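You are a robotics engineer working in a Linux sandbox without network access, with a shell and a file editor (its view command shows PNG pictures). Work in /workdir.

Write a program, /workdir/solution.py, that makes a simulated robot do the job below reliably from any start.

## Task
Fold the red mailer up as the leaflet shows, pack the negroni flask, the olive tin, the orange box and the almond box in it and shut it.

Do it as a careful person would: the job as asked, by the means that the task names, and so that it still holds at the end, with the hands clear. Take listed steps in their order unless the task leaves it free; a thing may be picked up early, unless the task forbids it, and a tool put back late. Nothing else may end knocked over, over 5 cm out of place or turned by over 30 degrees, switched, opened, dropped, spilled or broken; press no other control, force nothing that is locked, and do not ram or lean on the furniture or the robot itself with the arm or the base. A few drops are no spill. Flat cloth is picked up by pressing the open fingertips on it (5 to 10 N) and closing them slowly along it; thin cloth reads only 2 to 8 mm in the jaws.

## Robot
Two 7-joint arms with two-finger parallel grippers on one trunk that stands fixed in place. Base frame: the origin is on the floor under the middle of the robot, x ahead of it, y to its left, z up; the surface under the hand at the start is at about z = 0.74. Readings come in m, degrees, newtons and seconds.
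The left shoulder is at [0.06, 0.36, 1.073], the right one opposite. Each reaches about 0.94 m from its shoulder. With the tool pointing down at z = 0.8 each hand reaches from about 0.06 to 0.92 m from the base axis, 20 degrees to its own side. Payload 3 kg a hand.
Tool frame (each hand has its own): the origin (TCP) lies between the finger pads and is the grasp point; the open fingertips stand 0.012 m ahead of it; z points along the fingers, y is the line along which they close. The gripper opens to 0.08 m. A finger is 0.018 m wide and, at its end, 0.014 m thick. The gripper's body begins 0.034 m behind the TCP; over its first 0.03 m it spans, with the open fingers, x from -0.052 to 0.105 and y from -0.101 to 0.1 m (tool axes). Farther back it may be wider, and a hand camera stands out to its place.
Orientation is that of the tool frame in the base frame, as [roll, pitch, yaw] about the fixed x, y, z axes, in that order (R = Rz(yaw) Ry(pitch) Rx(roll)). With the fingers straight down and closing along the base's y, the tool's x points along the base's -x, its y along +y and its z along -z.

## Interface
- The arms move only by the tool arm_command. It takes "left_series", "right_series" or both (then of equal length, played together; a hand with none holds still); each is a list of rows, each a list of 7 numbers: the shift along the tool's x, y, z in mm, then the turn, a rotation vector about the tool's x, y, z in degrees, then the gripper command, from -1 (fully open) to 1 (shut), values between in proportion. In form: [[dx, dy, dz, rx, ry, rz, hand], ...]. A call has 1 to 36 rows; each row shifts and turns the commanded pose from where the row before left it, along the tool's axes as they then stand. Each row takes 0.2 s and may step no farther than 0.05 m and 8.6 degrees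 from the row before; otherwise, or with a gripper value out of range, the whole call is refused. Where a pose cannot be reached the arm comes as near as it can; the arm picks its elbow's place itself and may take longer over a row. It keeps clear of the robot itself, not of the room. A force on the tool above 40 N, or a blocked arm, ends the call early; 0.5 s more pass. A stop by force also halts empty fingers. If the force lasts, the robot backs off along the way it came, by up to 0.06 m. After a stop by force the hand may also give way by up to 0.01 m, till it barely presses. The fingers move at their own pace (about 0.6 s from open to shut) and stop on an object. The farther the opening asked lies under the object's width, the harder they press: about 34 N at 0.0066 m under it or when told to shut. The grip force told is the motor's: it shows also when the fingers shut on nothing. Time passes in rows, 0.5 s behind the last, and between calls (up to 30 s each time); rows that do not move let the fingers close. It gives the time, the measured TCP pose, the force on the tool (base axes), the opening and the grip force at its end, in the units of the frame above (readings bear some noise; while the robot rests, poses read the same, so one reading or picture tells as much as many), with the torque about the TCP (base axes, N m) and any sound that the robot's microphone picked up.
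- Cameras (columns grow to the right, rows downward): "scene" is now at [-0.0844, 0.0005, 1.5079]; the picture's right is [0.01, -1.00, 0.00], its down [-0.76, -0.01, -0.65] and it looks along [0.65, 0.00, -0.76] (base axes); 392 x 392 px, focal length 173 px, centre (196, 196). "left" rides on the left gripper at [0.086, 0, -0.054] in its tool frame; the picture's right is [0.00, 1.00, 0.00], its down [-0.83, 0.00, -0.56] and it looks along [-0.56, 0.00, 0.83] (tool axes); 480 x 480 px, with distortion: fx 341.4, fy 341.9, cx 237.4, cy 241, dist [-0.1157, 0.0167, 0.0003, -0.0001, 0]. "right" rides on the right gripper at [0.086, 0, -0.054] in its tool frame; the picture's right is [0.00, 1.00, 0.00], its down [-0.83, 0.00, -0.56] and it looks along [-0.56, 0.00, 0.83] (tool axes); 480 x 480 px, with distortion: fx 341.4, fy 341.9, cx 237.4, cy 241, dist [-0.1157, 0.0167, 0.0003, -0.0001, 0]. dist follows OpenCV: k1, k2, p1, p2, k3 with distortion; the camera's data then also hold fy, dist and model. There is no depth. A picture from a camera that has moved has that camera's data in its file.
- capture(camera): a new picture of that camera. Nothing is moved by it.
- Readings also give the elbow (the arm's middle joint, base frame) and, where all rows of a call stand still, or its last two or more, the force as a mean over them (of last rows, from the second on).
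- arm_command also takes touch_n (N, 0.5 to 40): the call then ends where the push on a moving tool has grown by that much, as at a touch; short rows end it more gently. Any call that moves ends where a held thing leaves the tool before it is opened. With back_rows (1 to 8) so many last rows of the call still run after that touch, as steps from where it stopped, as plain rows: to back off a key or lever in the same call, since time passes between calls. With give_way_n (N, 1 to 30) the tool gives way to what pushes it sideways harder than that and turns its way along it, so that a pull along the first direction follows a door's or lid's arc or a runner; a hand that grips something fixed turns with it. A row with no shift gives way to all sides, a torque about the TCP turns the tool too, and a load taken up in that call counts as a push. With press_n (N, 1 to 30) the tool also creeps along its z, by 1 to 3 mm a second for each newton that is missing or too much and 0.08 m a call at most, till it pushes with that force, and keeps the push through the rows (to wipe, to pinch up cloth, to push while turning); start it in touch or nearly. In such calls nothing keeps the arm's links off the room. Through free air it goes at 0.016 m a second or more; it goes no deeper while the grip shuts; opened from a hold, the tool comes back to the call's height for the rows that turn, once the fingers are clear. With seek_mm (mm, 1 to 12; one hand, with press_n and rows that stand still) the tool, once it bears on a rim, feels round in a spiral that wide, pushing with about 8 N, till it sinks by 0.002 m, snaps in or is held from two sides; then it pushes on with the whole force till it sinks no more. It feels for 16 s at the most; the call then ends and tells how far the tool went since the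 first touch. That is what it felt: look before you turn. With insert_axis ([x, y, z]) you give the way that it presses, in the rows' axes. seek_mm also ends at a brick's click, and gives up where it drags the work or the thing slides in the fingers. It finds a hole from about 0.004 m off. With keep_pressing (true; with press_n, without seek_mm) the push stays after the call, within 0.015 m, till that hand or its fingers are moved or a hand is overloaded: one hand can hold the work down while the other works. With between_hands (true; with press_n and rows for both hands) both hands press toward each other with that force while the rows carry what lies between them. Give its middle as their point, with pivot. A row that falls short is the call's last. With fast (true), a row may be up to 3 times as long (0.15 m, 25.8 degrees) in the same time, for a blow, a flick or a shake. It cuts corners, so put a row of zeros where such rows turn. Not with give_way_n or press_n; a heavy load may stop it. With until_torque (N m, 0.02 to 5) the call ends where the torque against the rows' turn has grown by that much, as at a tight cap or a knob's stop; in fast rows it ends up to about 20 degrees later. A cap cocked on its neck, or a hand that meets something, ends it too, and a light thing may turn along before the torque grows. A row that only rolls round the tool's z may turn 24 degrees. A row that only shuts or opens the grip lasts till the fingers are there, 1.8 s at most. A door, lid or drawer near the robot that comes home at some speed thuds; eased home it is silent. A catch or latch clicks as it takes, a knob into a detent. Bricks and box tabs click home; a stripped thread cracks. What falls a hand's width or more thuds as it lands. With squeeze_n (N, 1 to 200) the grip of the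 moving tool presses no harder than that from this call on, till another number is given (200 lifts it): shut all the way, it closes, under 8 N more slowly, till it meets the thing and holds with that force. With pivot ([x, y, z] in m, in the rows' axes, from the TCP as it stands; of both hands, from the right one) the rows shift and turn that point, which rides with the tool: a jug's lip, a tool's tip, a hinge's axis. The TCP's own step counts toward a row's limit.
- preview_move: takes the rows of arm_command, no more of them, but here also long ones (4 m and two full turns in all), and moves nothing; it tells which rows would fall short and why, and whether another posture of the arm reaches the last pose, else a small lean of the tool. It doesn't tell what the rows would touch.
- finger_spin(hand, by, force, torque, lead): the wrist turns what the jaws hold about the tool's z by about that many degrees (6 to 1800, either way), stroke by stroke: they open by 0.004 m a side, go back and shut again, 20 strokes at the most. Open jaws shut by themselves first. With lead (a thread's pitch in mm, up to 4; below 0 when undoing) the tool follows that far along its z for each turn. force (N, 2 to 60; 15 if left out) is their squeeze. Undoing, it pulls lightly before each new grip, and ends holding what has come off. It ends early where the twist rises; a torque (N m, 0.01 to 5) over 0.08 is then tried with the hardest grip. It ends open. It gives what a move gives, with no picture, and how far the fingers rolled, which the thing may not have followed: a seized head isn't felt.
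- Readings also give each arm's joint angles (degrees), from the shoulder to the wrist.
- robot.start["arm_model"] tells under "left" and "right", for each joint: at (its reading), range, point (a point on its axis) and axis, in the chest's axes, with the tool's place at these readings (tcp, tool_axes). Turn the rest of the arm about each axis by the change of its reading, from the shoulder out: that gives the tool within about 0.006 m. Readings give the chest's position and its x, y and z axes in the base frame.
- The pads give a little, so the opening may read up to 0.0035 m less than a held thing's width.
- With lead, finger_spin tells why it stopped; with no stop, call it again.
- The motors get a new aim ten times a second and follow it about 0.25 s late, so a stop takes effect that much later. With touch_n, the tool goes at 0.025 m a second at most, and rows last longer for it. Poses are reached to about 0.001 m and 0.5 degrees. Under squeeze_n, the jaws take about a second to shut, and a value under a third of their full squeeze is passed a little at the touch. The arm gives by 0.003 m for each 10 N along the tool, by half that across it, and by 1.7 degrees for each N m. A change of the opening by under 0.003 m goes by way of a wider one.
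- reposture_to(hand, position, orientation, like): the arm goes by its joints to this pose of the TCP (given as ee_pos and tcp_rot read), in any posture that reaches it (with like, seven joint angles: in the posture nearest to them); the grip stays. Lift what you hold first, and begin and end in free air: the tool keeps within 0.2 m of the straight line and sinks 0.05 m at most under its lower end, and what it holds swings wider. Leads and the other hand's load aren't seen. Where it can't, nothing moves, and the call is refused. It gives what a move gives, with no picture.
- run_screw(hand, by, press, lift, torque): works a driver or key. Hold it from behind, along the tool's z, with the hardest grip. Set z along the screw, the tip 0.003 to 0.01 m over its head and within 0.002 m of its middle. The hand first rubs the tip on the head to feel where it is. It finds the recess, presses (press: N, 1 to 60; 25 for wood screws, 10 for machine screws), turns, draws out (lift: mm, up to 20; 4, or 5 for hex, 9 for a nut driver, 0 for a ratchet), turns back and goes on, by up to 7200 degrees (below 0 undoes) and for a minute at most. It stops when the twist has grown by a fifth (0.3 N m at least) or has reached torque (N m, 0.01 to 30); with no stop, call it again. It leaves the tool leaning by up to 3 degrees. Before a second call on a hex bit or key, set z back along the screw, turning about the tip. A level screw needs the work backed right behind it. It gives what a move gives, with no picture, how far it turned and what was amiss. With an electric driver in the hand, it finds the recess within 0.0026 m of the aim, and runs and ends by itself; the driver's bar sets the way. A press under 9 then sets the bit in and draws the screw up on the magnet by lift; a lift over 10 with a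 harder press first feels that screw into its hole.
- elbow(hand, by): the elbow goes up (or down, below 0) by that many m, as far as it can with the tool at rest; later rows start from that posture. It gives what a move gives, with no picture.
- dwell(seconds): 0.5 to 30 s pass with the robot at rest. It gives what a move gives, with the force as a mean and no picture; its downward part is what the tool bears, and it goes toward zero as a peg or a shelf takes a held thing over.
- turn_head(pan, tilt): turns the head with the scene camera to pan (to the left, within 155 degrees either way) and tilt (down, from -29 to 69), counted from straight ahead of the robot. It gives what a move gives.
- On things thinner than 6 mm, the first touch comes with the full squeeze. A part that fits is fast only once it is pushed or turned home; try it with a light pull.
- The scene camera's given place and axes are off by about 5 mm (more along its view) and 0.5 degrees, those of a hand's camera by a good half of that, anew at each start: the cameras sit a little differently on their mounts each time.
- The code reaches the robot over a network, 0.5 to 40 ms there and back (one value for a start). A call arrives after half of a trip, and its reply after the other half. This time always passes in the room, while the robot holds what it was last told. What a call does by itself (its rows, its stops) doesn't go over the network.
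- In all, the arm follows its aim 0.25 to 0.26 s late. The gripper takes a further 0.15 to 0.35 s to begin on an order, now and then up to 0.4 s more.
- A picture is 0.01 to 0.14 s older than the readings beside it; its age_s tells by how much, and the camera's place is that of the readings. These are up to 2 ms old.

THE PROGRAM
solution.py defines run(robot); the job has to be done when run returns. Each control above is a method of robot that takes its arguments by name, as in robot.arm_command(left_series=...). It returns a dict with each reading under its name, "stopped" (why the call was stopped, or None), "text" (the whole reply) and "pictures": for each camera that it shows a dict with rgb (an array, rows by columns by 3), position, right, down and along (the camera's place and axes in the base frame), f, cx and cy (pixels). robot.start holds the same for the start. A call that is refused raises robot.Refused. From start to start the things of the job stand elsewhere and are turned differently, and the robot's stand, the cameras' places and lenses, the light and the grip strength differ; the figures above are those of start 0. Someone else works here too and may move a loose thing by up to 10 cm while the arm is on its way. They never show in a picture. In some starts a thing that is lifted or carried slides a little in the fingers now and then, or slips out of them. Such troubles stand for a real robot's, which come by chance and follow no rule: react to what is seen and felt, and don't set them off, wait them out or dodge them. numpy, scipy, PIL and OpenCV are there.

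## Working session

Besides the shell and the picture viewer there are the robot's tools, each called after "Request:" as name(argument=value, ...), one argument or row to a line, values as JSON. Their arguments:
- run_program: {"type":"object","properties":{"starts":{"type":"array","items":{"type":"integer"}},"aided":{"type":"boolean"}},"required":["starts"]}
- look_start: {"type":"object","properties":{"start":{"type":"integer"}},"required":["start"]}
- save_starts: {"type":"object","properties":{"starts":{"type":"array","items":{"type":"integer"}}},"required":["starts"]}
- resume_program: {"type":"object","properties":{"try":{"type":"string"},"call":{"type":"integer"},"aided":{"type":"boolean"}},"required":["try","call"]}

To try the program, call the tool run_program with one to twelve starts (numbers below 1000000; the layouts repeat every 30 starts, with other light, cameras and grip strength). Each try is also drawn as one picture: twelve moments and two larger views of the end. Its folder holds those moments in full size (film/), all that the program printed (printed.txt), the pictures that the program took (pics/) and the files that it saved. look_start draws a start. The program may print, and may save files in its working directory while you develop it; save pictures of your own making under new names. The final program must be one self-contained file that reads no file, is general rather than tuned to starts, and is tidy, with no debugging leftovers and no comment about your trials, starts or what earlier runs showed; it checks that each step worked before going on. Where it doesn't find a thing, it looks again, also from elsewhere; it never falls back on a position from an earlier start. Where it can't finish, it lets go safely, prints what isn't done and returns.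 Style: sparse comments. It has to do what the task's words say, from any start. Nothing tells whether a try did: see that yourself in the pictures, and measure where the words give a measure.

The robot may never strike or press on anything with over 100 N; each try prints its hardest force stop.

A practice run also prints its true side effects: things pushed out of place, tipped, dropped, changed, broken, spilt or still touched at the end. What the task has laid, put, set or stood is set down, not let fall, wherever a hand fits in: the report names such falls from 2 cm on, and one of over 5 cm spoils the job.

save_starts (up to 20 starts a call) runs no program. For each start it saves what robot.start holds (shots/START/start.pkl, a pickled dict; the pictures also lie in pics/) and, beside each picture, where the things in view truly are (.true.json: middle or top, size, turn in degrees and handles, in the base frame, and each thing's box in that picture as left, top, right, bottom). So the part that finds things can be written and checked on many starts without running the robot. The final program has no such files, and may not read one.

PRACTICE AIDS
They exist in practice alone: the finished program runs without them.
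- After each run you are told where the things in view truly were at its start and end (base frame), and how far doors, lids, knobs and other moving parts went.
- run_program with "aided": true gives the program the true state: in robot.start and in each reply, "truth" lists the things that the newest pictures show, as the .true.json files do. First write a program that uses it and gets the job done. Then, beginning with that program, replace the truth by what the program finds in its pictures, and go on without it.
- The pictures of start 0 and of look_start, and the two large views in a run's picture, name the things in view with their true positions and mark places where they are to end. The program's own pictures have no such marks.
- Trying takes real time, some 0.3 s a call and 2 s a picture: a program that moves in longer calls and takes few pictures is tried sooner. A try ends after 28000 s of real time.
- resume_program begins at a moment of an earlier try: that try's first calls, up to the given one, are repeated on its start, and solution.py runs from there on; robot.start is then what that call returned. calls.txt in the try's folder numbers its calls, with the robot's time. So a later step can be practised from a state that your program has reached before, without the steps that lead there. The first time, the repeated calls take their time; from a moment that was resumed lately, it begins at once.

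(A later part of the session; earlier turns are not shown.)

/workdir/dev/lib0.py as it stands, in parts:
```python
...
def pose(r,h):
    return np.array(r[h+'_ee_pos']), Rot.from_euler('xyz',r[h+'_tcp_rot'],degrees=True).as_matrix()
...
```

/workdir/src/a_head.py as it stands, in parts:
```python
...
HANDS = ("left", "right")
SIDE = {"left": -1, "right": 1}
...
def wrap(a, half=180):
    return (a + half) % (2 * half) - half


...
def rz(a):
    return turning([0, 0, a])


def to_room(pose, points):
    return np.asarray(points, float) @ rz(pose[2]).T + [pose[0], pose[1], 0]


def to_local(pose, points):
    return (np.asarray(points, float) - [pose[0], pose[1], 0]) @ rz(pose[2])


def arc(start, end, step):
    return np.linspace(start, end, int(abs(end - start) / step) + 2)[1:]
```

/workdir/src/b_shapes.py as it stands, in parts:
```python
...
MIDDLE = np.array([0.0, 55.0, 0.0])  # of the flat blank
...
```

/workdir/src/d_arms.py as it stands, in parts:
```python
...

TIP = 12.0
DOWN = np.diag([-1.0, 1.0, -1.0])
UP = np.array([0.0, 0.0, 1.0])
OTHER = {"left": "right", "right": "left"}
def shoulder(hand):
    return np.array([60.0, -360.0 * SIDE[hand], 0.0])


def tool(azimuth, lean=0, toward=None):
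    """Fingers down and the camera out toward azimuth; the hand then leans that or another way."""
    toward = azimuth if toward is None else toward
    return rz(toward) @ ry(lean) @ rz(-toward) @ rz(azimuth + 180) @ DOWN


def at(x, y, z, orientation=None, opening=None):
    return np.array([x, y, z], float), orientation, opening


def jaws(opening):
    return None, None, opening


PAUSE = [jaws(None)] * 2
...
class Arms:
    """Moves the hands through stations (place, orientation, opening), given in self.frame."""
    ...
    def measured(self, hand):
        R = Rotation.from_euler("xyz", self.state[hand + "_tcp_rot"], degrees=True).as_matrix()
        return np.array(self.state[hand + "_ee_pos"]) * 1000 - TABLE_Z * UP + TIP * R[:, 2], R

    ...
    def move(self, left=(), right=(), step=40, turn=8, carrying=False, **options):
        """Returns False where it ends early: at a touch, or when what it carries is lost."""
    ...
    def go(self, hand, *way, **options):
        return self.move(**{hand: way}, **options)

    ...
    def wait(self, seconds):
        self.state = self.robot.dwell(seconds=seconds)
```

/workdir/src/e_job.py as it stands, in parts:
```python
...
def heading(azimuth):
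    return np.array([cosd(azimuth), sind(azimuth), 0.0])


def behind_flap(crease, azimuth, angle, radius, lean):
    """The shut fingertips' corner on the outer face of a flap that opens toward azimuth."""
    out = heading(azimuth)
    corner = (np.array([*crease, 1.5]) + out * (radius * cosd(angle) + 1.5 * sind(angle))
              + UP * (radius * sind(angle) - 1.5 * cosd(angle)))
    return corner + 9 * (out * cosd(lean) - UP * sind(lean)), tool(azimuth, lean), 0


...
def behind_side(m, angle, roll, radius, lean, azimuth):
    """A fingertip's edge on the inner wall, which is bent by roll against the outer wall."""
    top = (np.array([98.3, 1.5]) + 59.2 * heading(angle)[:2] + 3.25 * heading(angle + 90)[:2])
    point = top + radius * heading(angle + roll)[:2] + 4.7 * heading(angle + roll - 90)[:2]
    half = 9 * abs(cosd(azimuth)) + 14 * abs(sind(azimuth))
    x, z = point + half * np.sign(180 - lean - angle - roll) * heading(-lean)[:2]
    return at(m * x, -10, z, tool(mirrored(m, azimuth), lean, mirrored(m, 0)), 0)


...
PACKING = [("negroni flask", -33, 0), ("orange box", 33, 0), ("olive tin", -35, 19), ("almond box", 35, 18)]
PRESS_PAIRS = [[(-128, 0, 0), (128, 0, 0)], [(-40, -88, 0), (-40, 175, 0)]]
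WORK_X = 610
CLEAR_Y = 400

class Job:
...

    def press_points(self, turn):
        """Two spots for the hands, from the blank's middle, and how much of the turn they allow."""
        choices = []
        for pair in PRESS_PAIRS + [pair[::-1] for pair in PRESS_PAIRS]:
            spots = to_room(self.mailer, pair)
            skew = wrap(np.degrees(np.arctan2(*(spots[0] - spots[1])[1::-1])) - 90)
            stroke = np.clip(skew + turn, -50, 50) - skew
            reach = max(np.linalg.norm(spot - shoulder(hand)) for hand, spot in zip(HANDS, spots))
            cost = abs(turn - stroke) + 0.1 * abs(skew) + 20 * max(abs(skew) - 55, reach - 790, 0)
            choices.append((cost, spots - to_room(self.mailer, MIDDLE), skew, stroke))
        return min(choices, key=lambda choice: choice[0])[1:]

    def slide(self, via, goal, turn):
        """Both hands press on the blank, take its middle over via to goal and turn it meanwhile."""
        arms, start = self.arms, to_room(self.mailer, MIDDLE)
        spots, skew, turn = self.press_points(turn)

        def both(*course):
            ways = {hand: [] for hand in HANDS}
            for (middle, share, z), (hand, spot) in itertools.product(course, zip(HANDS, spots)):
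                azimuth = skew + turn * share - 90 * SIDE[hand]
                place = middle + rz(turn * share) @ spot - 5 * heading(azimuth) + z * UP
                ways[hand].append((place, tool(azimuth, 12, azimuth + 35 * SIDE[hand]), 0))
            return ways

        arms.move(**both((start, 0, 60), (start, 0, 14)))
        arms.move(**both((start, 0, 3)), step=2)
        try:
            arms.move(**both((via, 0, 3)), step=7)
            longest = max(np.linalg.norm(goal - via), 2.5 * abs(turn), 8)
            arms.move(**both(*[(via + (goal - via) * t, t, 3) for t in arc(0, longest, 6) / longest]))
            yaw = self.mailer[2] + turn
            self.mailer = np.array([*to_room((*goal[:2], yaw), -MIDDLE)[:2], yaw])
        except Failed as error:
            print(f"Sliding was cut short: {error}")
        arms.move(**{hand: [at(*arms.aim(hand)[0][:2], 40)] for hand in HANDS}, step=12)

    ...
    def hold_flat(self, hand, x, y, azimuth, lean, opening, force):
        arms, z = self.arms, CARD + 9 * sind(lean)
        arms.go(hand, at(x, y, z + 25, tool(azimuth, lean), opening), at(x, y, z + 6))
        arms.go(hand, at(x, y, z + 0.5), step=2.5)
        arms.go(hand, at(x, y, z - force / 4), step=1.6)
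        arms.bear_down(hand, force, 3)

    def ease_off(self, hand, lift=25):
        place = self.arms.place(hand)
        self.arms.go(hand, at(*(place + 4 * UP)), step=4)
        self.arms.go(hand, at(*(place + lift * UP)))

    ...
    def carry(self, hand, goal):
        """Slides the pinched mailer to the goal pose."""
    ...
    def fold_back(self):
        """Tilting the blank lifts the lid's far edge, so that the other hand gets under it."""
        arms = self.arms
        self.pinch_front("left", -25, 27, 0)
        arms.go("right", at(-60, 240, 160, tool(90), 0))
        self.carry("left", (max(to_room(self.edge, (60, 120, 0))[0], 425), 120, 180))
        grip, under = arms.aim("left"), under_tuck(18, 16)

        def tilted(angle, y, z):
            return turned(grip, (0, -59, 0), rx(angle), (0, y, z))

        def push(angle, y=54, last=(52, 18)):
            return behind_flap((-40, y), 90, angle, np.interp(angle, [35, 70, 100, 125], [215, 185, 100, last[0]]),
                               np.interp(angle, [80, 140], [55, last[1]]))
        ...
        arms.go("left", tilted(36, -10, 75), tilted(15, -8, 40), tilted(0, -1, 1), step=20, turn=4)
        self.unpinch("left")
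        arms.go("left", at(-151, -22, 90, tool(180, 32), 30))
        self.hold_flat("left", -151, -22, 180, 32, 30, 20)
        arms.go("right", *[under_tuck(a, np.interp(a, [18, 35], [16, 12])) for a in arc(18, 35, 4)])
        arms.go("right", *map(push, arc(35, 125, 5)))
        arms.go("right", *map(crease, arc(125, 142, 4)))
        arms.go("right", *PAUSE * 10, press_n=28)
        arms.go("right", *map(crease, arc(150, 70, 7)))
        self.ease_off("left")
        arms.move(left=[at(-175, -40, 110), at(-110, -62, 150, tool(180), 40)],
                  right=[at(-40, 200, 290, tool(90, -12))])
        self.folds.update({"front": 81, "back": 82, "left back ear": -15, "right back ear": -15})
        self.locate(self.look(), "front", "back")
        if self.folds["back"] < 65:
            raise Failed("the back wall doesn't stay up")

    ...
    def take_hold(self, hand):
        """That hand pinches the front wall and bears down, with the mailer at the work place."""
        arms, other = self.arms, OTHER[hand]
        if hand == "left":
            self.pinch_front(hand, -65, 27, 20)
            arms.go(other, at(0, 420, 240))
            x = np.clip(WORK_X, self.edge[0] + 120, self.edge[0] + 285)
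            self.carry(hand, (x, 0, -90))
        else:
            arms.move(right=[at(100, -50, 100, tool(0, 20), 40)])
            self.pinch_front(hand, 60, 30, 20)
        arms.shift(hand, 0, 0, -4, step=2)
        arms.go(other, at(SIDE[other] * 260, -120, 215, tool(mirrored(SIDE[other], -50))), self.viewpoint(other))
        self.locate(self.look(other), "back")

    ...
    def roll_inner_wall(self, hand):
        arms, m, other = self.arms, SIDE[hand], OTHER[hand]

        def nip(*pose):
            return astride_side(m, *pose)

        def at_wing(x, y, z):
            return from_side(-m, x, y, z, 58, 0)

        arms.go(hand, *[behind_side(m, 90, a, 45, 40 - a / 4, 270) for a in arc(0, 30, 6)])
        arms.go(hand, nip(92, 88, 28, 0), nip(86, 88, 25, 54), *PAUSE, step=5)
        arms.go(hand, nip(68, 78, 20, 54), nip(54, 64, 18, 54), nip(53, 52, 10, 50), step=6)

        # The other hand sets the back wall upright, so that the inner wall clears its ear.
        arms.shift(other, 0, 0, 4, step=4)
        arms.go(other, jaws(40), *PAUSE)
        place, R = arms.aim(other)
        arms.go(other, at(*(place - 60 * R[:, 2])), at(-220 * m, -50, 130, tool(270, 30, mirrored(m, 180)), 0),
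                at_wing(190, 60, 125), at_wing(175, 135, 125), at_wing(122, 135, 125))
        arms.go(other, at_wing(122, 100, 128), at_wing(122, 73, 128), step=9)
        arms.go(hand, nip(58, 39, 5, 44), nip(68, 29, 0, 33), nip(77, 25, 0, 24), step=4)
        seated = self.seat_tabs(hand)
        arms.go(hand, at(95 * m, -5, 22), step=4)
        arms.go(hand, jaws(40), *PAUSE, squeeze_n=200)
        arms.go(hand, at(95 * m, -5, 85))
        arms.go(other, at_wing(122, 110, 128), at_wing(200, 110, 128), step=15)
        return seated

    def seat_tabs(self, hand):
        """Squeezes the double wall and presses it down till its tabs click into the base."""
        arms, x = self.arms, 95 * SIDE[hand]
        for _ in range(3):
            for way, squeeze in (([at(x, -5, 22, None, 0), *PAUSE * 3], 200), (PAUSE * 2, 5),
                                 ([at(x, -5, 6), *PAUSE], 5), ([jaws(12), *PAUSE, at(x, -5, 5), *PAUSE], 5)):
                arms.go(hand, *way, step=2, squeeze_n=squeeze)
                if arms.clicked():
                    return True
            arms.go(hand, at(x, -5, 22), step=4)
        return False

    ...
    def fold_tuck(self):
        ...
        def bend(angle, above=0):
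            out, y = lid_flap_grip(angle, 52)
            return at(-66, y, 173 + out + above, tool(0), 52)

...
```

```bash
cd /workdir; cp -r src src_076; python3 - <<'E'
import re
p='src/e_job.py'; s=open(p).read()
def rep(a,b,n=1):
    global s
    assert s.count(a)>=1,a
    s=s.replace(a,b)
rep('''    top = (np.array([98.3, 1.5]) + 59.2 * heading(angle)[:2] + 3.25 * heading(angle + 90)[:2])
    point = top + radius * heading(angle + roll)[:2] + 4.7 * heading(angle + roll - 90)[:2]
''','''    top = np.array([98.3, 1.5]) + 59.2 * heading(angle)[:2]
    point = top + radius * heading(angle + roll)[:2] + 1.5 * heading(angle + roll - 90)[:2]
''')
rep('''        arms.go(hand, *[behind_side(m, 90, a, 45, 40 - a / 4, 270) for a in arc(0, 30, 6)])
        arms.go(hand, nip(92, 88, 28, 0), nip(86, 88, 25, 54), *PAUSE, step=5)
        arms.go(hand, nip(68, 78, 20, 54), nip(54, 64, 18, 54), nip(53, 52, 10, 50), step=6)
''','''        def roll(angle):
            """Pushed close to them, the first of the two creases at the top gives way alone."""
            return behind_side(m, 90, angle, np.interp(angle, [0, 25], [36, 20]),
                               np.interp(angle, [0, 30, 90], [40, 32, -3]), 270)

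        arms.go(hand, *map(roll, arc(0, 89, 5)))
        arms.go(hand, at(90 * m, -5, 61), *PAUSE, nip(65, 64, 0, 54), *PAUSE, step=5)
        arms.go(hand, nip(54, 61, 12, 54), nip(53, 52, 10, 50), step=6)
''')
rep('''        for _ in range(3):
            for way, squeeze in (([at(x, -5, 22, None, 0), *PAUSE * 3], 200), (PAUSE * 2, 5),
                                 ([at(x, -5, 6), *PAUSE], 5), ([jaws(12), *PAUSE, at(x, -5, 5), *PAUSE], 5)):
''','''        for z in (6, 3, 2):
            for way, squeeze in (([at(x, -5, 22, None, 0), *PAUSE * 3], 200), (PAUSE * 2, 5),
                                 ([at(x, -5, z), *PAUSE], 5), ([jaws(12), *PAUSE, at(x, -5, z - 1), *PAUSE], 5)):
''')
# slide
a=s.index('    def press_points(self, turn):'); b=s.index('        arms.move(**both((start, 0, 60), (start, 0, 14)))')
s=s[:a]+'''    def plan_slide(self, via, goal, turn):
        """For each hand a spot on the blank and a way to lean, and how far the hands can turn it."""
        start, choices = to_room(self.mailer, MIDDLE), []
        for pair, share in itertools.product(itertools.permutations(PRESS_SPOTS, 2), (1, 0.6, 0.3)):
            spots = to_room(self.mailer, pair) - start
            if np.linalg.norm(spots[0] - spots[1]) < 240:
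                continue
            skew = wrap(np.degrees(np.arctan2(*(spots[0] - spots[1])[1::-1])) - 90)
            stroke = share * (np.clip(skew + turn, -50, 50) - skew)
            grips, excess = {}, [0, abs(skew) - 55]
            for hand, spot in zip(HANDS, spots):
                for cant in (35, -35):
                    grips[hand] = spot, skew - 90 * SIDE[hand], cant * SIDE[hand]
                    poses = [on_blank(*grips[hand], *stop, 20) for stop in ((start, 0), (via, 0), (goal, stroke))]
                    farthest = max(stretch(hand, pose) for pose in poses)
                    if farthest < REACH - 30:
                        break
                excess += [farthest - REACH] + [25 - to_local(self.edge, pose[0])[0] for pose in poses]
            cost = abs(turn - stroke) + 0.1 * abs(skew) + 0.03 * np.linalg.norm(sum(spots)) + 20 * max(excess)
            choices.append((cost, grips, stroke))
        return min(choices, key=lambda choice: choice[0])[1:]

    def slide(self, via, goal, turn):
        """Both hands press on the blank, take its middle over via to goal and turn it meanwhile."""
        arms, start = self.arms, to_room(self.mailer, MIDDLE)
        grips, turn = self.plan_slide(via, goal, turn)

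        def both(*course):
            return {hand: [on_blank(*grips[hand], middle, turn * share, z) for middle, share, z in course]
                    for hand in HANDS}

'''+s[b:]
rep('''PRESS_PAIRS = [[(-128, 0, 0), (128, 0, 0)], [(-40, -88, 0), (-40, 175, 0)]]
WORK_X = 610
''','''PRESS_SPOTS = [(m * x, y, 0) for x, y in ((128, 0), (40, -88), (40, 175)) for m in (-1, 1)]
WORK_X = 595
''')
rep('''def behind_flap(crease''','''def on_blank(spot, azimuth, cant, middle, turn, z):
    """A fingertip's corner on a spot, given from the blank's middle, which turns with it."""
    azimuth += turn
    return middle + rz(turn) @ spot - 5 * heading(azimuth) + z * UP, tool(azimuth, 12, azimuth + cant), 0


def behind_flap(crease''')
rep('''x = np.clip(WORK_X, self.edge[0] + 120, self.edge[0] + 285)
            self.carry(hand, (x, 0, -90))''','''x = np.clip(WORK_X, self.edge[0] + 100, self.edge[0] + 285)
            self.carry(hand, (x, -10, -90))''')
rep('''(max(to_room(self.edge, (60, 120, 0))[0], 425), 120, 180)''','''(max(to_room(self.edge, (47, 150, 0))[0], 425), 150, 180)''')
rep('''        arms.go("right", *map(crease, arc(150, 70, 7)))
        self.ease_off("left")
        arms.move(left=[at(-175, -40, 110), at(-110, -62, 150, tool(180), 40)],
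''','''        self.ease_off("left", 15)
        self.hold_flat("left", -195, -22, 180, 14, 30, 12)
        arms.go("right", *map(crease, arc(150, 70, 7)))
        self.ease_off("left")
        arms.move(left=[at(-190, -40, 110), at(-110, -62, 150, tool(180), 40)],
''')
rep('''return at(-66, y, 173 + out + above, tool(0), 52)''','''return at(-62, y, 173 + out + above, tool(0, 8), 52)''')
open(p,'w').write(s)
p='src/d_arms.py'; s=open(p).read()
rep('''def tool(azimuth''','''def stretch(hand, station):
    """The wrist's distance from the shoulder."""
    place, R, _ = station
    return np.linalg.norm(place - 210 * R[:, 2] - shoulder(hand) - 333 * UP)


def tool(azimuth''')
rep('TIP = 12.0\n','TIP = 12.0\nREACH = 775\n')
open(p,'w').write(s)
E
dev/b 6 076_start0 5
```

```text
resume at call 162
```

Request:
resume_program(
  try="076_start0",
  call=162,
  aided=true,
)

```text
start 0: the program ran to its end; ended at 256 s after 14 calls; force stops 1, the hardest at 40 N; side effects: none; picture: runs/077_start0/film.png
truly, at the start (base frame, m): red mailer middle [0.696, -0.077, 0.741], turned 114.0 degrees; negroni flask middle [0.589, 0.377, 0.749], turned -108.0 degrees; red mailer inside top [0.692, -0.078, 0.743], turned 114.0 degrees; olive tin middle [0.703, 0.253, 0.749], turned 22.0 degrees; orange box middle [0.607, -0.485, 0.749], turned 102.0 degrees; almond box middle [0.62, -0.364, 0.75], turned 73.0 degrees; red mailer left lid wing middle [0.579, -0.248, 0.741], turned to 0.0 degrees (shut 90.0, open 0.0); red mailer left back ear middle [0.666, -0.223, 0.741], turned to 0.0 degrees (shut 90.0, open 0.0); red mailer lid middle [0.536, -0.149, 0.741], turned to -0.0 degrees (shut 90.0, open 0.0); red mailer right inner wall middle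 [0.617, 0.099, 0.741], turned to 0.0 degrees (shut 90.0, open 0.0); red mailer tuck flap middle [0.46, -0.183, 0.741], turned to -0.0 degrees (shut 90.0, open 0.0); red mailer right wall top middle [0.63, 0.07, 0.741], turned to 0.0 degrees (shut 90.0, open 0.0); red mailer back wall middle [0.615, -0.113, 0.741], turned to -0.0 degrees (shut 90.0, open 0.0); red mailer right back ear middle [0.567, -0.002, 0.741], turned to 0.0 degrees (shut 90.0, open 0.0); red mailer left wall top middle [0.762, -0.224, 0.741], turned to 0.0 degrees (shut 90.0, open 0.0); red mailer left outer wall middle [0.748, -0.194, 0.741], turned to -0.0 degrees (shut 90.0, open 0.0)
truly, at the end (base frame, m): red mailer middle [0.487, 0.033, 0.742], turned -178.0 degrees; negroni flask middle [0.537, 0.455, 0.749], turned 0.0 degrees; red mailer inside top [0.487, 0.029, 0.743], turned -178.0 degrees; olive tin middle [0.667, 0.454, 0.749], turned 0.0 degrees; orange box middle [0.607, -0.485, 0.749], turned 102.0 degrees; almond box middle [0.711, -0.454, 0.75], turned 0.0 degrees; red mailer left front ear middle [0.605, 0.123, 0.742], turned to 0.1 degrees (shut 90.0, open 0.0); red mailer front wall middle [0.484, 0.121, 0.742], turned to 0.0 degrees (shut 90.0, open 0.0); red mailer left outer wall middle [0.614, 0.036, 0.742], turned to 0.0 degrees (shut 90.0, open 0.0); red mailer left wall top middle [0.647, 0.037, 0.742], turned to 0.3 degrees (shut 90.0, open 0.0); red mailer left inner wall middle [0.68, 0.038, 0.742], turned to -0.0 degrees (shut 90.0, open 0.0); red mailer left back ear middle [0.61, -0.051, 0.742], turned to 0.2 degrees (shut 90.0, open 0.0); red mailer right front ear middle [0.363, 0.117, 0.742], turned to 0.0 degrees (shut 90.0, open 0.0); red mailer back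 wall middle [0.489, -0.056, 0.742], turned to -0.0 degrees (shut 90.0, open 0.0); red mailer right outer wall middle [0.359, 0.029, 0.741], turned to -0.5 degrees (shut 90.0, open 0.0); red mailer tuck flap middle [0.494, -0.226, 0.742], turned to 0.1 degrees (shut 90.0, open 0.0)
truly, parts that move: red mailer left lid wing turns from 90 (shut) to 0 (open) degrees: 0 at the start, 0 to 0.3 on the way, 0.2 at the end; red mailer left back ear turns from 90 (shut) to 0 (open) degrees: 0 at the start, 0 to 0.3 on the way, 0.2 at the end; red mailer lid turns from 90 (shut) to 0 (open) degrees: -0 at the start, -0 to -0 on the way, 0 at the end; red mailer right inner wall turns from 90 (shut) to 0 (open) degrees: 0 at the start, 0 to 0 on the way, -0 at the end; red mailer tuck flap turns from 90 (shut) to 0 (open) degrees: -0 at the start, -0 to 0.1 on the way, 0.1 at the end; red mailer right wall top turns from 90 (shut) to 0 (open) degrees: 0 at the start, 0 to 0.4 on the way, 0.4 at the end; red mailer back wall turns from 90 (shut) to 0 (open) degrees: -0 at the start, -0.1 to -0 on the way, -0 at the end; red mailer right back ear turns from 90 (shut) to 0 (open) degrees: 0 at the start, 0 to 0.1 on the way, 0.1 at the end
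FAILED fold the right side the right hand fell short of its aim
```

```bash
cd /workdir; grep -n STOP runs/076_start0/trace.txt | cut -c1-200; dev/tr 076_start0 | sed -n '/STEP 2/,/STEP 3/p' | cut -c1-150; head -c 600 runs/077_start0/calls.txt; grep -c . runs/077_start0/calls.txt; grep -n -i 'stop' runs/077_start0/calls.txt | head -5 | cut -c1-200
```

```text
46:44 bring:810<put_aside:842 L[673 454 38]F[0 0 0]w0 box[696 -77 0]+114t0 STOP stopped in row 7 (left hand): the held thing left the tool; the commanded pose is now the 
57:55 bring:810<pick:804 L[690 352 36]F[0 -1 0]w0 box[696 -77 0]+114t0 oli[2 -2 27]t0 STOP stopped in row 2 (left hand): the held thing left the tool; the commanded pose is now the 
196:204 seat_tabs:1137 R[96 -5 19]F[0 0 0]w12 box[1 0 1]-0t0 riw=110 rwt=67 STOP stopped in row 5 (right hand): the held thing left the tool; the commanded pose is now the
== STEP 2 bring the blank to the table's edge call 70 real 129s robot 94s
71 look_at_blank:869 L[590 61 213]F[1 -1 0]w0 R[593 -264 217]F[1 0 0]w0 box[696 -77 0]+114t0 
74 look_at_blank:869 L[690 67 219]F[0 1 0]w0 R[687 -266 212]F[0 0 0]w0 box[696 -77 0]+114t0 
77 look_at_blank:869 L[640 63 212]F[-1 0 -1]w0 R[639 -267 215]F[0 0 1]w0 box[696 -77 0]+114t0 
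 FIT 79 q=0.88 err[1. -0.9]-0.1 {} 
 FIT 79 q=0.94 err[0.5 -0.8]-0.0 {} [0.3 -4.1 1.8 0.1 0.2 -0.4 0.1 -2.8 3.2 0.3 0.2 0.1]
80 slide:900 L[646 33 13]F[0 0 0]w0 R[747 -191 14]F[-1 0 0]w0 box[696 -77 0]+114t0 
81 slide:901 L[646 34 5]F[-1 0 5]w0 R[745 -189 5]F[1 0 3]w0 box[696 -77 0]+114t0 
82 slide:903 L[584 107 5]F[0 -1 7]w0 R[683 -113 5]F[2 -3 4]w0 box[640 -9 0]+115t0 
83 slide:905 L[526 96 5]F[2 3 7]w0 R[712 -62 5]F[0 -2 6]w0 box[628 13 0]+138t0 
84 slide:910 L[525 95 40]F[0 0 0]w0 R[711 -62 40]F[0 0 1]w0 box[627 13 1]+138t0 
85 look_at_blank:869 L[581 139 215]F[0 -1 0]w0 R[582 -191 217]F[1 0 0]w0 box[627 13 1]+138t0 
 FIT 87 q=0.91 err[0.2 -0.5]+0.0 {} 
88 slide:900 L[710 45 14]F[0 -1 0]w0 R[544 -139 9]F[0 0 1]w0 box[627 13 1]+138t0 
89 slide:901 L[715 47 5]F[-4 -2 7]w0 R[542 -140 6]F[1 1 1]w0 box[628 13 0]+138t0 
90 slide:903 L[709 51 5]F[1 -2 7]w0 R[534 -140 6]F[1 0 1]w0 box[622 16 0]+138t0 
91 slide:905 L[627 113 5]F[0 -1 6]w0 R[621 -141 6]F[0 1 -1]w0 box[575 45 1]+163t0 
92 slide:910 L[625 114 38]F[1 0 1]w0 R[621 -140 39]F[0 0 -1]w0 box[574 45 1]+163t0 
93 look_at_blank:869 L[583 140 217]F[-1 0 0]w0 R[580 -190 217]F[0 0 0]w0 box[574 45 1]+163t0 
 FIT 95 q=0.89 err[-0.2 -1.3]-0.3 {} 
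96 slide:900 L[633 109 13]F[0 0 1]w0 R[565 -133 12]F[1 0 1]w0 box[574 45 1]+163t0 
97 slide:901 L[635 112 6]F[0 -3 3]w0 R[562 -131 5]F[-1 0 6]w0 box[574 45 1]+163t0 
98 slide:903 L[635 112 6]F[-1 -1 2]w0 R[562 -131 5]F[-1 1 4]w0 box[574 45 1]+163t0 
99 slide:905 L[502 113 5]F[1 1 4]w0 R[514 -142 5]F[2 -2 5]w0 box[491 35 1]+176t0 
100 slide:910 L[501 112 41]F[0 0 -1]w0 R[512 -140 39]F[1 0 0]w0 box[490 36 1]+176t0 
101 look_at_blank:869 L[470 137 216]F[-1 0 0]w0 R[470 -193 218]F[1 0 0]w0 box[490 36 1]+176t0 
 FIT 103 q=0.94 err[-0.6 -1.5]+0.3 {} 
104 slide:900 L[537 116 12]F[0 0 1]w0 R[518 -139 11]F[0 0 0]w0 box[490 36 1]+176t0 
105 slide:901 L[534 114 5]F[-1 2 4]w0 R[516 -138 5]F[0 -2 4]w0 box[490 36 0]+176t0 
106 slide:903 L[534 114 6]F[-2 3 4]w0 R[516 -138 6]F[1 -2 4]w0 box[490 36 0]+176t0 
107 slide:905 L[513 111 6]F[1 0 3]w0 R[517 -141 5]F[1 1 1]w0 box[482 31 1]+179t0 
108 slide:910 L[512 110 41]F[0 1 -1]w0 R[516 -142 40]F[0 0 1]w0 box[482 31 1]+179t0 
109 look_at_blank:869 L[477 139 213]F[0 -1 -1]w0 R[479 -192 213]F[0 -1 0]w0 box[482 31 1]+179t0 
 FIT 111 q=0.93 err[-1. -0.7]+0.2 {} 
== STEP 3 fold the front wall call 112 real 234s robot 157s
1 1.4 s arm_command
2 1.4 s capture
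3 1.5 s capture
4 3.2 s arm_command
5 3.2 s capture
6 3.2 s capture
7 6.6 s arm_command
8 6.6 s capture
9 6.7 s capture
10 14.7 s arm_command
11 16.4 s arm_command
12 16.4 s capture
13 17.7 s arm_command
14 19.4 s arm_command
15 21.1 s arm_command
16 22.0 s arm_command
17 23.1 s arm_command
18 26.4 s arm_command
19 28.4 s arm_command
20 30.3 s arm_command
21 32.2 s arm_command
22 32.2 s capture
23 33.4 s arm_command
24 34.9 s arm_command
25 34.9 s capture
26 36.2 s arm_command
27 37.9 s arm_command
28 39.8 s arm_command
29 40.7 s arm_command
30 41.8 s arm_co176
```

```bash
cd /workdir; dev/tr 076_start0 38 68 | cut -c1-170; dev/b 6 076_start3 5
```

```text
# runs/076_start0
== STEP 0 find the mailer and the things call 0 real 0s robot 0s
== STEP 1 clear room for folding call 9 real 29s robot 7s
 FIND 38 olive tin [703. 253. 24.] true [703. 253. 9.] 22.0 t0
39 pick:800 L[703 251 38]F[1 0 0]w71 box[696 -77 0]+114t0 
40 pick:801 L[704 254 10]F[0 0 0]w71 box[696 -77 0]+114t0 
41 pick:802 L[704 254 10]F[0 1 0]w45 box[696 -77 0]+114t0 oli[2 0 0]t0 
42 pick:803 L[704 254 10]F[-1 0 -1]w45 box[696 -77 0]+114t0 oli[2 0 0]t0 
43 bring:810<pick:804 L[701 254 37]F[0 0 0]w45 box[696 -77 0]+114t0 oli[2 0 0]t0 
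44 bring:810<put_aside:842 L[673 454 38]F[0 0 0]w0 box[696 -77 0]+114t0 STOP stopped in row 7 (left hand): the held thing left the tool; the commanded pose is now the 
45 put_aside:847 L[673 454 38]F[0 0 0]w77 box[696 -77 0]+114t0 
46 rise:752<put_aside:848 L[673 455 117]F[0 0 1]w77 box[696 -77 0]+114t0 
 FIND 47 olive tin [691. 351. 3.] true [690. 352. 9.] 2.0 t0
48 rise:752<pick:786 L[673 455 117]F[0 0 -1]w77 box[696 -77 0]+114t0 
49 pick:790 L[693 348 114]F[0 -1 1]w72 box[696 -77 0]+114t0 
 FIND 50 olive tin [690. 351. 2.] true [690. 352. 9.] 2.0 t0
51 pick:800 L[690 353 36]F[0 0 1]w72 box[696 -77 0]+114t0 
52 pick:801 L[689 351 9]F[0 0 0]w72 box[696 -77 0]+114t0 
53 pick:802 L[689 350 9]F[0 0 -1]w45 box[696 -77 0]+114t0 oli[-1 0 -1]t0 
54 pick:803 L[689 350 9]F[0 0 0]w45 box[696 -77 0]+114t0 oli[-1 1 -1]t0 
55 bring:810<pick:804 L[690 352 36]F[0 -1 0]w0 box[696 -77 0]+114t0 oli[2 -2 27]t0 STOP stopped in row 2 (left hand): the held thing left the tool; the commanded pose is 
56 pick:806 L[690 352 36]F[-1 0 0]w76 box[696 -77 0]+114t0 
57 rise:752<pick:786 L[690 352 101]F[0 0 0]w76 box[696 -77 0]+114t0 
58 pick:790 L[691 350 114]F[0 0 1]w72 box[696 -77 0]+114t0 
 FIND 59 olive tin [691. 350. 3.] true [690. 350. 9.] 2.0 t0
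60 pick:800 L[689 347 40]F[0 0 0]w72 box[696 -77 0]+114t0 
61 pick:801 L[691 354 6]F[0 0 0]w72 box[696 -77 0]+114t0 
62 pick:802 L[691 354 6]F[1 -1 0]w46 box[696 -77 0]+114t0 oli[1 0 -3]t0 
63 pick:803 L[691 354 6]F[0 1 1]w46 box[696 -77 0]+114t0 oli[1 0 -3]t0 
64 bring:810<pick:804 L[692 350 36]F[0 0 -1]w46 box[696 -77 0]+114t0 oli[2 0 -4]t0 
65 bring:810<put_aside:842 L[669 453 37]F[0 1 0]w46 box[696 -77 0]+114t0 oli[2 0 -3]t1 
66 set_down:819<put_aside:843 L[670 455 7]F[1 0 -1]w46 box[696 -77 0]+114t0 oli[2 0 -4]t1 
67 set_down:820<put_aside:843 L[670 455 7]F[1 0 0]w71 box[696 -77 0]+114t0 
68 rise:752<put_aside:848 L[671 455 114]F[0 1 -1]w71 box[696 -77 0]+114t0 
== STEP 2 bring the blank to the table's edge call 70 real 129s robot 94s
== STEP 3 fold the front wall call 112 real 234s robot 157s
== STEP 4 fold the back wall call 130 real 275s robot 189s
== STEP 5 fold the right side call 162 real 357s robot 237s
== FAILED the tabs don't click into their slotsresume at call 154
```

```bash
cd /workdir; ls dev; grep -n -i -B2 -A12 'sync\|renew' dev/lib1.py | head -80
```

```text
all_a.png
all_b.png
arm.py
b
e.py
hook.py
lg
lib0.py
lib1.py
mk
mont.py
rect.py
sides.py
survey.py
t.py
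t1.py
t2.py
top.py
tr
v.png
v2.png
vt.py
x.py
104-        q=s.robot.capture(camera=c); s.n+=1; s.dump(); s.r={**s.r,**q}; return q['pictures'][c]
105-    def T(s): return {t['name'].replace('red mailer ',''):t for t in s.r.get('truth',[])}
106:    def sync(s):
107-        m=s.T()['red mailer']; s.frame(m['centre'][0]*1000,m['centre'][1]*1000,m['yaw'])
108-    def st(s,tag='',hs=('left','right'),mom=False):
109-        T=s.T(); m=T.get('red mailer')
110-        ab=lambda n:''.join(w[0] for w in n.split())
111-        a=' '.join(f"{ab(n)}={t['now']:.0f}" for n,t in sorted(T.items()) if 'now' in t and abs(t['now'])>0.6 and not (LID and ab(n) not in ('l','tf','llw','rlw')))
112-        b=''
113-        if m: b=f"box{np.round(s.B.T@(np.array(m['centre'])*1000-s.O)).astype(int)} y{m['yaw']:.0f} t{m['tilt']}"
114-        snd=[l for l in s.r['text'].split('\n') if 'sound' in l or 'click' in l or 'heard' in l or 'short' in l]
115-        log(s.n,tag,' '.join(f"{h[0]}{np.round(s.tip(h)[0],1)}F{np.round(s.force(h),1)}"+(f"M{np.round(s.B.T@np.array(s.r[h+'_moment']),2)}" if mom else '')+(f"q{np.round(s.r[h+'_joint angles']).astype(int)}" if s.q else '') for h in hs),b,a,*snd)
116-    def settle(s,h,z,tol=0.35):
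117-        for i in range(8):
118-            e=s.tip(h)[0][2]-z
--
161-        N=int(max(abs(da)*80/57,np.linalg.norm(c1-c0))/step)+1
162-        both(np.linspace(0,1,N+1)[1:],z0-dz); b.st('end'); both([1],25)
163:    b.cap('scene'); b.sync()
164-def G(w): return 1-w/40
165-def fork(phi,g,Y,z,X=-35,az=180):
166-    """upper finger's inner tip corner at (Y,z)"""
167-    n=np.array([0,-sind(phi),-cosd(phi)]); return np.array([X,Y,z])+g/2*n,tool(az,90-phi,-90),G(g)
168-def preview(b,h,*way,step=45,ang=8):
169-    p,R=b.cmd[h]; rows=[]
170-    for p1,R1,g in b.plan(h,way,step,ang):
171-        rows.append([float(x) for x in (*(R.T@(p1-p)),*np.degrees(Rot.from_matrix(R.T@R1).as_rotvec()),g)]); p,R=p1,R1
172-    q=b.robot.preview_move(**{h+'_series':rows[:36]}); b.n+=1; b.dump(); return len(rows),q['text']
173-def pushf(th,r,ln,X=0,g=-1):
174-    """inner fingertip corner on the outer face of the front wall"""
175-    c=np.array([X,-59-r*cosd(th)-1.5*sind(th),1.5+r*sind(th)-1.5*cosd(th)])
--
328-    b.go(h,(nip(m,90,21,0,10)[0],None,1),*N,step=1.5); b.cap(h); b.st('shut'); log(b.r[h+'_grip_width'],b.r['text'])
329-    b.go(h,(None,None,G(40)),*N); b.st('opened'); b.rel(h,[0,0,60]); b.cap(h); b.st('up')
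330:def resync(b,h): b.cmd[h]=b.meas(h); b.dump()
331-def nudge(b,m):
332-    h='right' if m>0 else 'left'; S=lambda X,Y,z: sidep(m,X,Y,z,58,0)
333-    b.go(h,S(200,60,100),S(175,135,125),S(122,135,125)); b.go(h,S(122,100,130),S(122,62,130),S(122,80,130),S(122,100,130),step=9); b.go(h,S(190,100,130),S(230,0,90))
334-def heard(b): return [l for l in b.r['text'].split('\n') if l.startswith('heard')]
335-def rollover(b,m):
336-    h,o=('right','left') if m>0 else ('left','right'); N=[(None,),(None,)]
337-    Q=lambda f: peg(m,90,f,45,np.interp(f,[0,60],[40,25]),270)
338-    b.go(h,*[Q(t) for t in arc(0,30,6)])
339-    b.go(h,nip(m,92,88,28,0),nip(m,86,88,25,54),*N,step=5)
340-    b.go(h,nip(m,68,78,20,54),nip(m,54,64,18,54),nip(m,53,52,10,50),step=6); b.cap(h); b.st('110')
341-    b.rel(o,[0,0,4],step=4); b.go(o,(None,None,G(40)),*N); p,R=b.tip(o,True)
342-    S=lambda X,Y,z: sidep(-m,X,Y,z,58,0)
```

Request:
resume_program(
  try="076_start3",
  call=154,
  aided=true,
)

```text
start 3: the program ran to its end; ended at 253 s after 9 calls; force stops 1, the hardest at 40 N; side effects: none; picture: runs/078_start3/film.png
truly, at the start (base frame, m): red mailer middle [0.534, -0.081, 0.741], turned -38.0 degrees; negroni flask middle [0.605, 0.351, 0.749], turned -92.0 degrees; red mailer inside top [0.537, -0.078, 0.743], turned -38.0 degrees; olive tin middle [0.516, 0.182, 0.749], turned 35.0 degrees; orange box middle [0.685, -0.347, 0.749], turned 180.0 degrees; almond box middle [0.45, -0.316, 0.75], turned 88.0 degrees; red mailer left lid wing middle [0.557, 0.125, 0.741], turned to 0.0 degrees (shut 90.0, open 0.0); red mailer tuck flap middle [0.693, 0.123, 0.741], turned to -0.0 degrees (shut 90.0, open 0.0); red mailer left back ear middle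 [0.492, 0.062, 0.741], turned to 0.0 degrees (shut 90.0, open 0.0); red mailer lid middle [0.642, 0.057, 0.741], turned to -0.0 degrees (shut 90.0, open 0.0); red mailer front wall middle [0.48, -0.151, 0.741], turned to 0.0 degrees (shut 90.0, open 0.0); red mailer right front ear middle [0.576, -0.224, 0.741], turned to -0.0 degrees (shut 90.0, open 0.0); red mailer back wall middle [0.589, -0.011, 0.741], turned to -0.0 degrees (shut 90.0, open 0.0); red mailer left wall top middle [0.407, 0.018, 0.741], turned to 0.0 degrees (shut 90.0, open 0.0); red mailer left inner wall middle [0.382, 0.038, 0.741], turned to 0.0 degrees (shut 90.0, open 0.0); red mailer left outer wall middle [0.433, -0.002, 0.741], turned to -0.0 degrees (shut 90.0, open 0.0)
truly, at the end (base frame, m): red mailer middle [0.435, -0.012, 0.742], turned -166.0 degrees; negroni flask middle [0.54, 0.454, 0.749], turned 0.0 degrees; red mailer inside top [0.436, -0.016, 0.743], turned -166.0 degrees; olive tin middle [0.672, 0.456, 0.749], turned 0.0 degrees; orange box middle [0.538, -0.456, 0.749], turned 180.0 degrees; almond box middle [0.656, -0.456, 0.75], turned 0.0 degrees; red mailer left front ear middle [0.532, 0.101, 0.742], turned to 0.1 degrees (shut 90.0, open 0.0); red mailer left inner wall middle [0.623, 0.034, 0.742], turned to -0.0 degrees (shut 90.0, open 0.0); red mailer left wall top middle [0.592, 0.026, 0.742], turned to 0.5 degrees (shut 90.0, open 0.0); red mailer left outer wall middle [0.56, 0.018, 0.742], turned to 0.0 degrees (shut 90.0, open 0.0); red mailer front wall middle [0.414, 0.073, 0.741], turned to 0.0 degrees (shut 90.0, open 0.0); red mailer left back ear middle [0.574, -0.068, 0.742], turned to 0.3 degrees (shut 90.0, open 0.0); red mailer back wall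 middle [0.457, -0.098, 0.742], turned to -0.0 degrees (shut 90.0, open 0.0); red mailer left lid wing middle [0.583, -0.158, 0.742], turned to 0.2 degrees (shut 90.0, open 0.0); red mailer right front ear middle [0.301, 0.044, 0.728], turned to -30.8 degrees (shut 90.0, open 0.0); red mailer right outer wall middle [0.311, -0.043, 0.741], turned to -0.6 degrees (shut 90.0, open 0.0)
truly, parts that move: red mailer left lid wing turns from 90 (shut) to 0 (open) degrees: 0 at the start, 0 to 0.2 on the way, 0.2 at the end; red mailer tuck flap turns from 90 (shut) to 0 (open) degrees: -0 at the start, -0 to 0.3 on the way, 0.3 at the end; red mailer left back ear turns from 90 (shut) to 0 (open) degrees: 0 at the start, 0 to 0.3 on the way, 0.3 at the end; red mailer lid turns from 90 (shut) to 0 (open) degrees: -0 at the start, -0 to -0 on the way, -0 at the end; red mailer front wall turns from 90 (shut) to 0 (open) degrees: 0 at the start, 0 to 0.1 on the way, 0 at the end; red mailer right front ear turns from 90 (shut) to 0 (open) degrees: -0 at the start, -64 to -0 on the way, -30.8 at the end; red mailer back wall turns from 90 (shut) to 0 (open) degrees: -0 at the start, -0 to 0.1 on the way, -0 at the end; red mailer left wall top turns from 90 (shut) to 0 (open) degrees: 0 at the start, 0 to 0.5 on the way, 0.5 at the end
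FAILED fold the right side the left hand fell short of its aim
The left hand could not back off: the left hand fell short of its aim
```

```bash
cd /workdir; cat > dev/x.py <<'E'
def run(robot):
    A=Arms(robot); h='left'
    A.renew_aim=lambda *a,**k: None
    rng=np.random.default_rng(1)
    def e(): 
        p,R=A.measured(h); a,Ra,_=A.aims[h]
        return f"{np.round(p-a,1)} {np.degrees(Rotation.from_matrix(R@Ra.T).magnitude()):.1f}"
    for i in range(14):
        x,y,z,az=rng.uniform([480,100,110,120],[720,460,200,240])
        A.go(h,at(x,y,z,tool(az,4),72),step=48); o=e()
        if i%2: A.go(h,jaws(None)); o+=' | zero row '+e()
        else: A.wait(0.5); o+=' | dwell '+e()
        A.go(h,at(x,y,z-70)); o+=' | down '+e()
        A.go(h,at(x,y,z-97+20),step=5,touch_n=5); o+=' | touch '+e()
        print(o)
        A.go(h,at(x,y,z))
E
EXP=dev/x.py dev/b
```

```text
(no output)
```

Request:
run_program(
  starts=[0],
  aided=true,
)

```text
start 0: the program ran to its end; ended at 86 s after 70 calls; force stops 0; side effects: none; picture: runs/079_start0/film.png
truly, at the start (base frame, m): red mailer middle [0.696, -0.077, 0.741], turned 114.0 degrees; negroni flask middle [0.589, 0.377, 0.749], turned -108.0 degrees; red mailer inside top [0.692, -0.078, 0.743], turned 114.0 degrees; olive tin middle [0.703, 0.253, 0.749], turned 22.0 degrees; orange box middle [0.607, -0.485, 0.749], turned 102.0 degrees; almond box middle [0.62, -0.364, 0.75], turned 73.0 degrees; red mailer left lid wing middle [0.579, -0.248, 0.741], turned to 0.0 degrees (shut 90.0, open 0.0); red mailer left back ear middle [0.666, -0.223, 0.741], turned to 0.0 degrees (shut 90.0, open 0.0); red mailer lid middle [0.536, -0.149, 0.741], turned to -0.0 degrees (shut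 90.0, open 0.0); red mailer right inner wall middle [0.617, 0.099, 0.741], turned to 0.0 degrees (shut 90.0, open 0.0); red mailer tuck flap middle [0.46, -0.183, 0.741], turned to -0.0 degrees (shut 90.0, open 0.0); red mailer right wall top middle [0.63, 0.07, 0.741], turned to 0.0 degrees (shut 90.0, open 0.0); red mailer back wall middle [0.615, -0.113, 0.741], turned to -0.0 degrees (shut 90.0, open 0.0); red mailer right back ear middle [0.567, -0.002, 0.741], turned to 0.0 degrees (shut 90.0, open 0.0); red mailer left wall top middle [0.762, -0.224, 0.741], turned to 0.0 degrees (shut 90.0, open 0.0); red mailer left outer wall middle [0.748, -0.194, 0.741], turned to -0.0 degrees (shut 90.0, open 0.0)
truly, at the end (base frame, m): red mailer middle [0.696, -0.077, 0.741], turned 114.0 degrees; negroni flask middle [0.589, 0.377, 0.749], turned -108.0 degrees; red mailer inside top [0.692, -0.078, 0.743], turned 114.0 degrees; olive tin middle [0.703, 0.253, 0.749], turned 22.0 degrees; orange box middle [0.607, -0.485, 0.749], turned 102.0 degrees; almond box middle [0.62, -0.364, 0.75], turned 73.0 degrees; red mailer left lid wing middle [0.579, -0.248, 0.741], turned to 0.0 degrees (shut 90.0, open 0.0); red mailer left back ear middle [0.666, -0.223, 0.741], turned to 0.0 degrees (shut 90.0, open 0.0); red mailer right inner wall middle [0.617, 0.099, 0.741], turned to 0.0 degrees (shut 90.0, open 0.0); red mailer lid middle [0.536, -0.149, 0.741], turned to -0.0 degrees (shut 90.0, open 0.0); red mailer tuck flap middle [0.46, -0.183, 0.741], turned to -0.0 degrees (shut 90.0, open 0.0); red mailer back wall middle [0.615, -0.113, 0.741], turned to -0.0 degrees (shut 90.0, open 0.0); red mailer right wall top middle [0.63, 0.07, 0.741], turned to 0.0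 degrees (shut 90.0, open 0.0); red mailer left wall top middle [0.762, -0.224, 0.741], turned to 0.0 degrees (shut 90.0, open 0.0); red mailer left outer wall middle [0.748, -0.194, 0.741], turned to -0.0 degrees (shut 90.0, open 0.0); red mailer left inner wall middle [0.775, -0.253, 0.741], turned to 0.0 degrees (shut 90.0, open 0.0)
truly, parts that move: red mailer left lid wing turns from 90 (shut) to 0 (open) degrees: 0 at the start, 0 to 0 on the way, 0 at the end; red mailer left back ear turns from 90 (shut) to 0 (open) degrees: 0 at the start, 0 to 0 on the way, 0 at the end; red mailer lid turns from 90 (shut) to 0 (open) degrees: -0 at the start, -0 to -0 on the way, -0 at the end; red mailer right inner wall turns from 90 (shut) to 0 (open) degrees: 0 at the start, 0 to 0 on the way, 0 at the end; red mailer tuck flap turns from 90 (shut) to 0 (open) degrees: -0 at the start, -0 to -0 on the way, -0 at the end; red mailer right wall top turns from 90 (shut) to 0 (open) degrees: 0 at the start, 0 to 0 on the way, 0 at the end; red mailer back wall turns from 90 (shut) to 0 (open) degrees: -0 at the start, -0 to -0 on the way, -0 at the end; red mailer right back ear turns from 90 (shut) to 0 (open) degrees: 0 at the start, 0 to 0 on the way, 0 at the end
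[-0.7  2.1  1.8] 0.3 | dwell [-0.7  2.   1.7] 0.2 | down [ 0.6 -0.4  0.3] 0.2 | touch [ 0.4 -0.5  0.1] 0.2
[ 1.6  0.8 -0.6] 0.2 | zero row [ 1.1  0.5 -1.5] 0.2 | down [ 0.6 -0.   0.9] 0.1 | touch [ 2.3 -0.1  0.1] 0.2
[ 3.2  2.1 -2.4] 0.2 | dwell [ 3.2  2.1 -2.3] 0.2 | down [ 2.3  2.  -2.9] 0.2 | touch [ 2.5  1.  -2.2] 0.2
[ 2.2 -0.7 -1.5] 0.2 | zero row [ 2.2 -0.8 -1.5] 0.2 | down [0.2 0.6 3.2] 0.2 | touch [1.  0.6 1.2] 0.2
[-0.1  2.1  0.9] 0.3 | dwell [-0.2  2.1  0.8] 0.3 | down [0.5 0.4 2.9] 0.2 | touch [ 1.1 -0.4  1.5] 0.3
[ 3.5 -0.4 -0.6] 0.2 | zero row [ 3.6 -0.3 -0.9] 0.2 | down [ 1.   1.1 -0.2] 0.2 | touch [1.9 0.5 1. ] 0.2
[ 3.  -0.6  0.8] 0.2 | dwell [ 3.1 -0.1  0.9] 0.2 | down [ 2.9 -1.6  1.3] 0.2 | touch [ 2.8 -0.8  0.6] 0.2
[ 0.7 -1.6  0.6] 0.3 | zero row [ 1.  -1.5  0.8] 0.3 | down [ 3.5 -0.8  2.7] 0.3 | touch [ 1.7 -0.3  1.5] 0.3
[ 2.8 -1.  -0. ] 0.1 | dwell [ 3.  -0.9  0.4] 0.2 | down [3.9 0.  2.2] 0.2 | touch [3.5 0.2 1.5] 0.2
[ 2.5 -0.9 -0.3] 0.3 | zero row [ 2.4 -0.7 -0.5] 0.1 | down [ 0.   1.3 -1.3] 0.1 | touch [ 1.3  0.1 -0.4] 0.1
[0.2 0.6 1.2] 0.3 | dwell [0.1 0.6 1.1] 0.3 | down [1.1 0.2 0.4] 0.3 | touch [ 2.4 -0.9 -0.1] 0.3
[-0.   2.1  1. ] 0.3 | zero row [-0.   2.1  0.8] 0.2 | down [1.2 1.9 1. ] 0.3 | touch [ 2.2  1.7 -0.7] 0.3
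[ 5.9  0.1 -1.3] 0.4 | dwell [ 6.1 -0.3 -1.1] 0.4 | down [ 4.8 -0.4 -0.2] 0.4 | touch [ 4.4 -0.3 -0.3] 0.4
[ 3.7 -1.6  0.5] 0.2 | zero row [ 3.5 -1.7  0.4] 0.3 | down [ 3.9 -1.  -0.6] 0.3 | touch [ 3.3 -1.1  0.3] 0.3
```

```bash
cd /workdir; dev/b 6 076_start11 4
```

```text
resume at call 121
```

Request:
resume_program(
  try="076_start11",
  call=121,
  aided=true,
)

```text
start 11: the program ran to its end; ended at 195 s after 9 calls; force stops 1, the hardest at 44 N; side effects: none; picture: runs/080_start11/film.png
truly, at the start (base frame, m): red mailer middle [0.482, -0.016, 0.741], turned -97.0 degrees; negroni flask middle [0.531, 0.361, 0.749], turned -60.0 degrees; red mailer inside top [0.486, -0.017, 0.743], turned -97.0 degrees; olive tin middle [0.663, 0.245, 0.749], turned -61.0 degrees; orange box middle [0.517, -0.364, 0.749], turned -146.0 degrees; almond box middle [0.693, -0.383, 0.75], turned -96.0 degrees; red mailer right back ear middle [0.554, -0.147, 0.741], turned to 0.0 degrees (shut 90.0, open 0.0); red mailer right lid wing middle [0.645, -0.145, 0.741], turned to 0.0 degrees (shut 90.0, open 0.0); red mailer left inner wall middle [0.505, 0.175, 0.741], turned to 0.0 degrees (shut 90.0, open 0.0); red mailer left wall top middle [0.501, 0.143, 0.741], turned to 0.0 degrees (shut 90.0, open 0.0); red mailer right inner wall middle [0.459, -0.208, 0.741], turned to 0.0 degrees (shut 90.0, open 0.0); red mailer right wall top middle [0.463, -0.176, 0.741], turned to 0.0 degrees (shut 90.0, open 0.0); red mailer left back ear middle [0.583, 0.093, 0.741], turned to 0.0 degrees (shut 90.0, open 0.0); red mailer right outer wall middle [0.467, -0.144, 0.741], turned to -0.0 degrees (shut 90.0, open 0.0); red mailer left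 outer wall middle [0.497, 0.111, 0.741], turned to -0.0 degrees (shut 90.0, open 0.0); red mailer left lid wing middle [0.67, 0.07, 0.741], turned to 0.0 degrees (shut 90.0, open 0.0)
truly, at the end (base frame, m): red mailer middle [0.371, 0.028, 0.741], turned -178.0 degrees; negroni flask middle [0.532, 0.454, 0.749], turned -1.0 degrees; red mailer inside top [0.371, 0.024, 0.743], turned -178.0 degrees; orange box middle [0.441, -0.443, 0.749], turned -176.0 degrees; almond box middle [0.551, -0.454, 0.75], turned -180.0 degrees; red mailer front wall middle [0.368, 0.116, 0.742], turned to 0.0 degrees (shut 90.0, open 0.0); red mailer left front ear middle [0.489, 0.119, 0.742], turned to 0.1 degrees (shut 90.0, open 0.0); red mailer right front ear middle [0.247, 0.111, 0.742], turned to 0.3 degrees (shut 90.0, open 0.0); red mailer left outer wall middle [0.499, 0.032, 0.742], turned to 0.0 degrees (shut 90.0, open 0.0); red mailer right outer wall middle [0.243, 0.023, 0.741], turned to -0.1 degrees (shut 90.0, open 0.0); red mailer left wall top middle [0.532, 0.033, 0.742], turned to 0.3 degrees (shut 90.0, open 0.0); red mailer right wall top middle [0.21, 0.022, 0.741], turned to 0.3 degrees (shut 90.0, open 0.0); red mailer left inner wall middle [0.564, 0.034, 0.742], turned to -0.0 degrees (shut 90.0, open 0.0); red mailer left lid wing middle [0.485, -0.146, 0.742], turned to 0.1 degrees (shut 90.0, open 0.0); red mailer lid middle [0.377, -0.148, 0.742], turned to -0.0 degrees (shut 90.0, open 0.0); red mailer right inner wall middle [0.178, 0.021, 0.742], turned to 0.1 degrees (shut 90.0, open 0.0)
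truly, parts that move: red mailer right back ear turns from 90 (shut) to 0 (open) degrees: 0 at the start, 0 to 0.1 on the way, 0.1 at the end; red mailer right lid wing turns from 90 (shut) to 0 (open) degrees: 0 at the start, 0 to 0.2 on the way, 0.2 at the end; red mailer left inner wall turns from 90 (shut) to 0 (open) degrees: 0 at the start, 0 to 0 on the way, -0 at the end; red mailer left wall top turns from 90 (shut) to 0 (open) degrees: 0 at the start, 0 to 0.3 on the way, 0.3 at the end; red mailer right inner wall turns from 90 (shut) to 0 (open) degrees: 0 at the start, 0 to 0.1 on the way, 0.1 at the end; red mailer right wall top turns from 90 (shut) to 0 (open) degrees: 0 at the start, 0 to 0.4 on the way, 0.3 at the end; red mailer left back ear turns from 90 (shut) to 0 (open) degrees: 0 at the start, 0 to 0.1 on the way, 0.1 at the end; red mailer right outer wall turns from 90 (shut) to 0 (open) degrees: -0 at the start, -0.1 to -0 on the way, -0.1 at the end
FAILED fold the back wall stopped in row 17 (left hand): the force on the tool passed its limit at 44 N (the readings are from after the stop); the commanded pose is now the measured one
The left hand could not back off: the left hand fell short of its aim
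```

```bash
cd /workdir; dev/b
```

```text
(no output)
```

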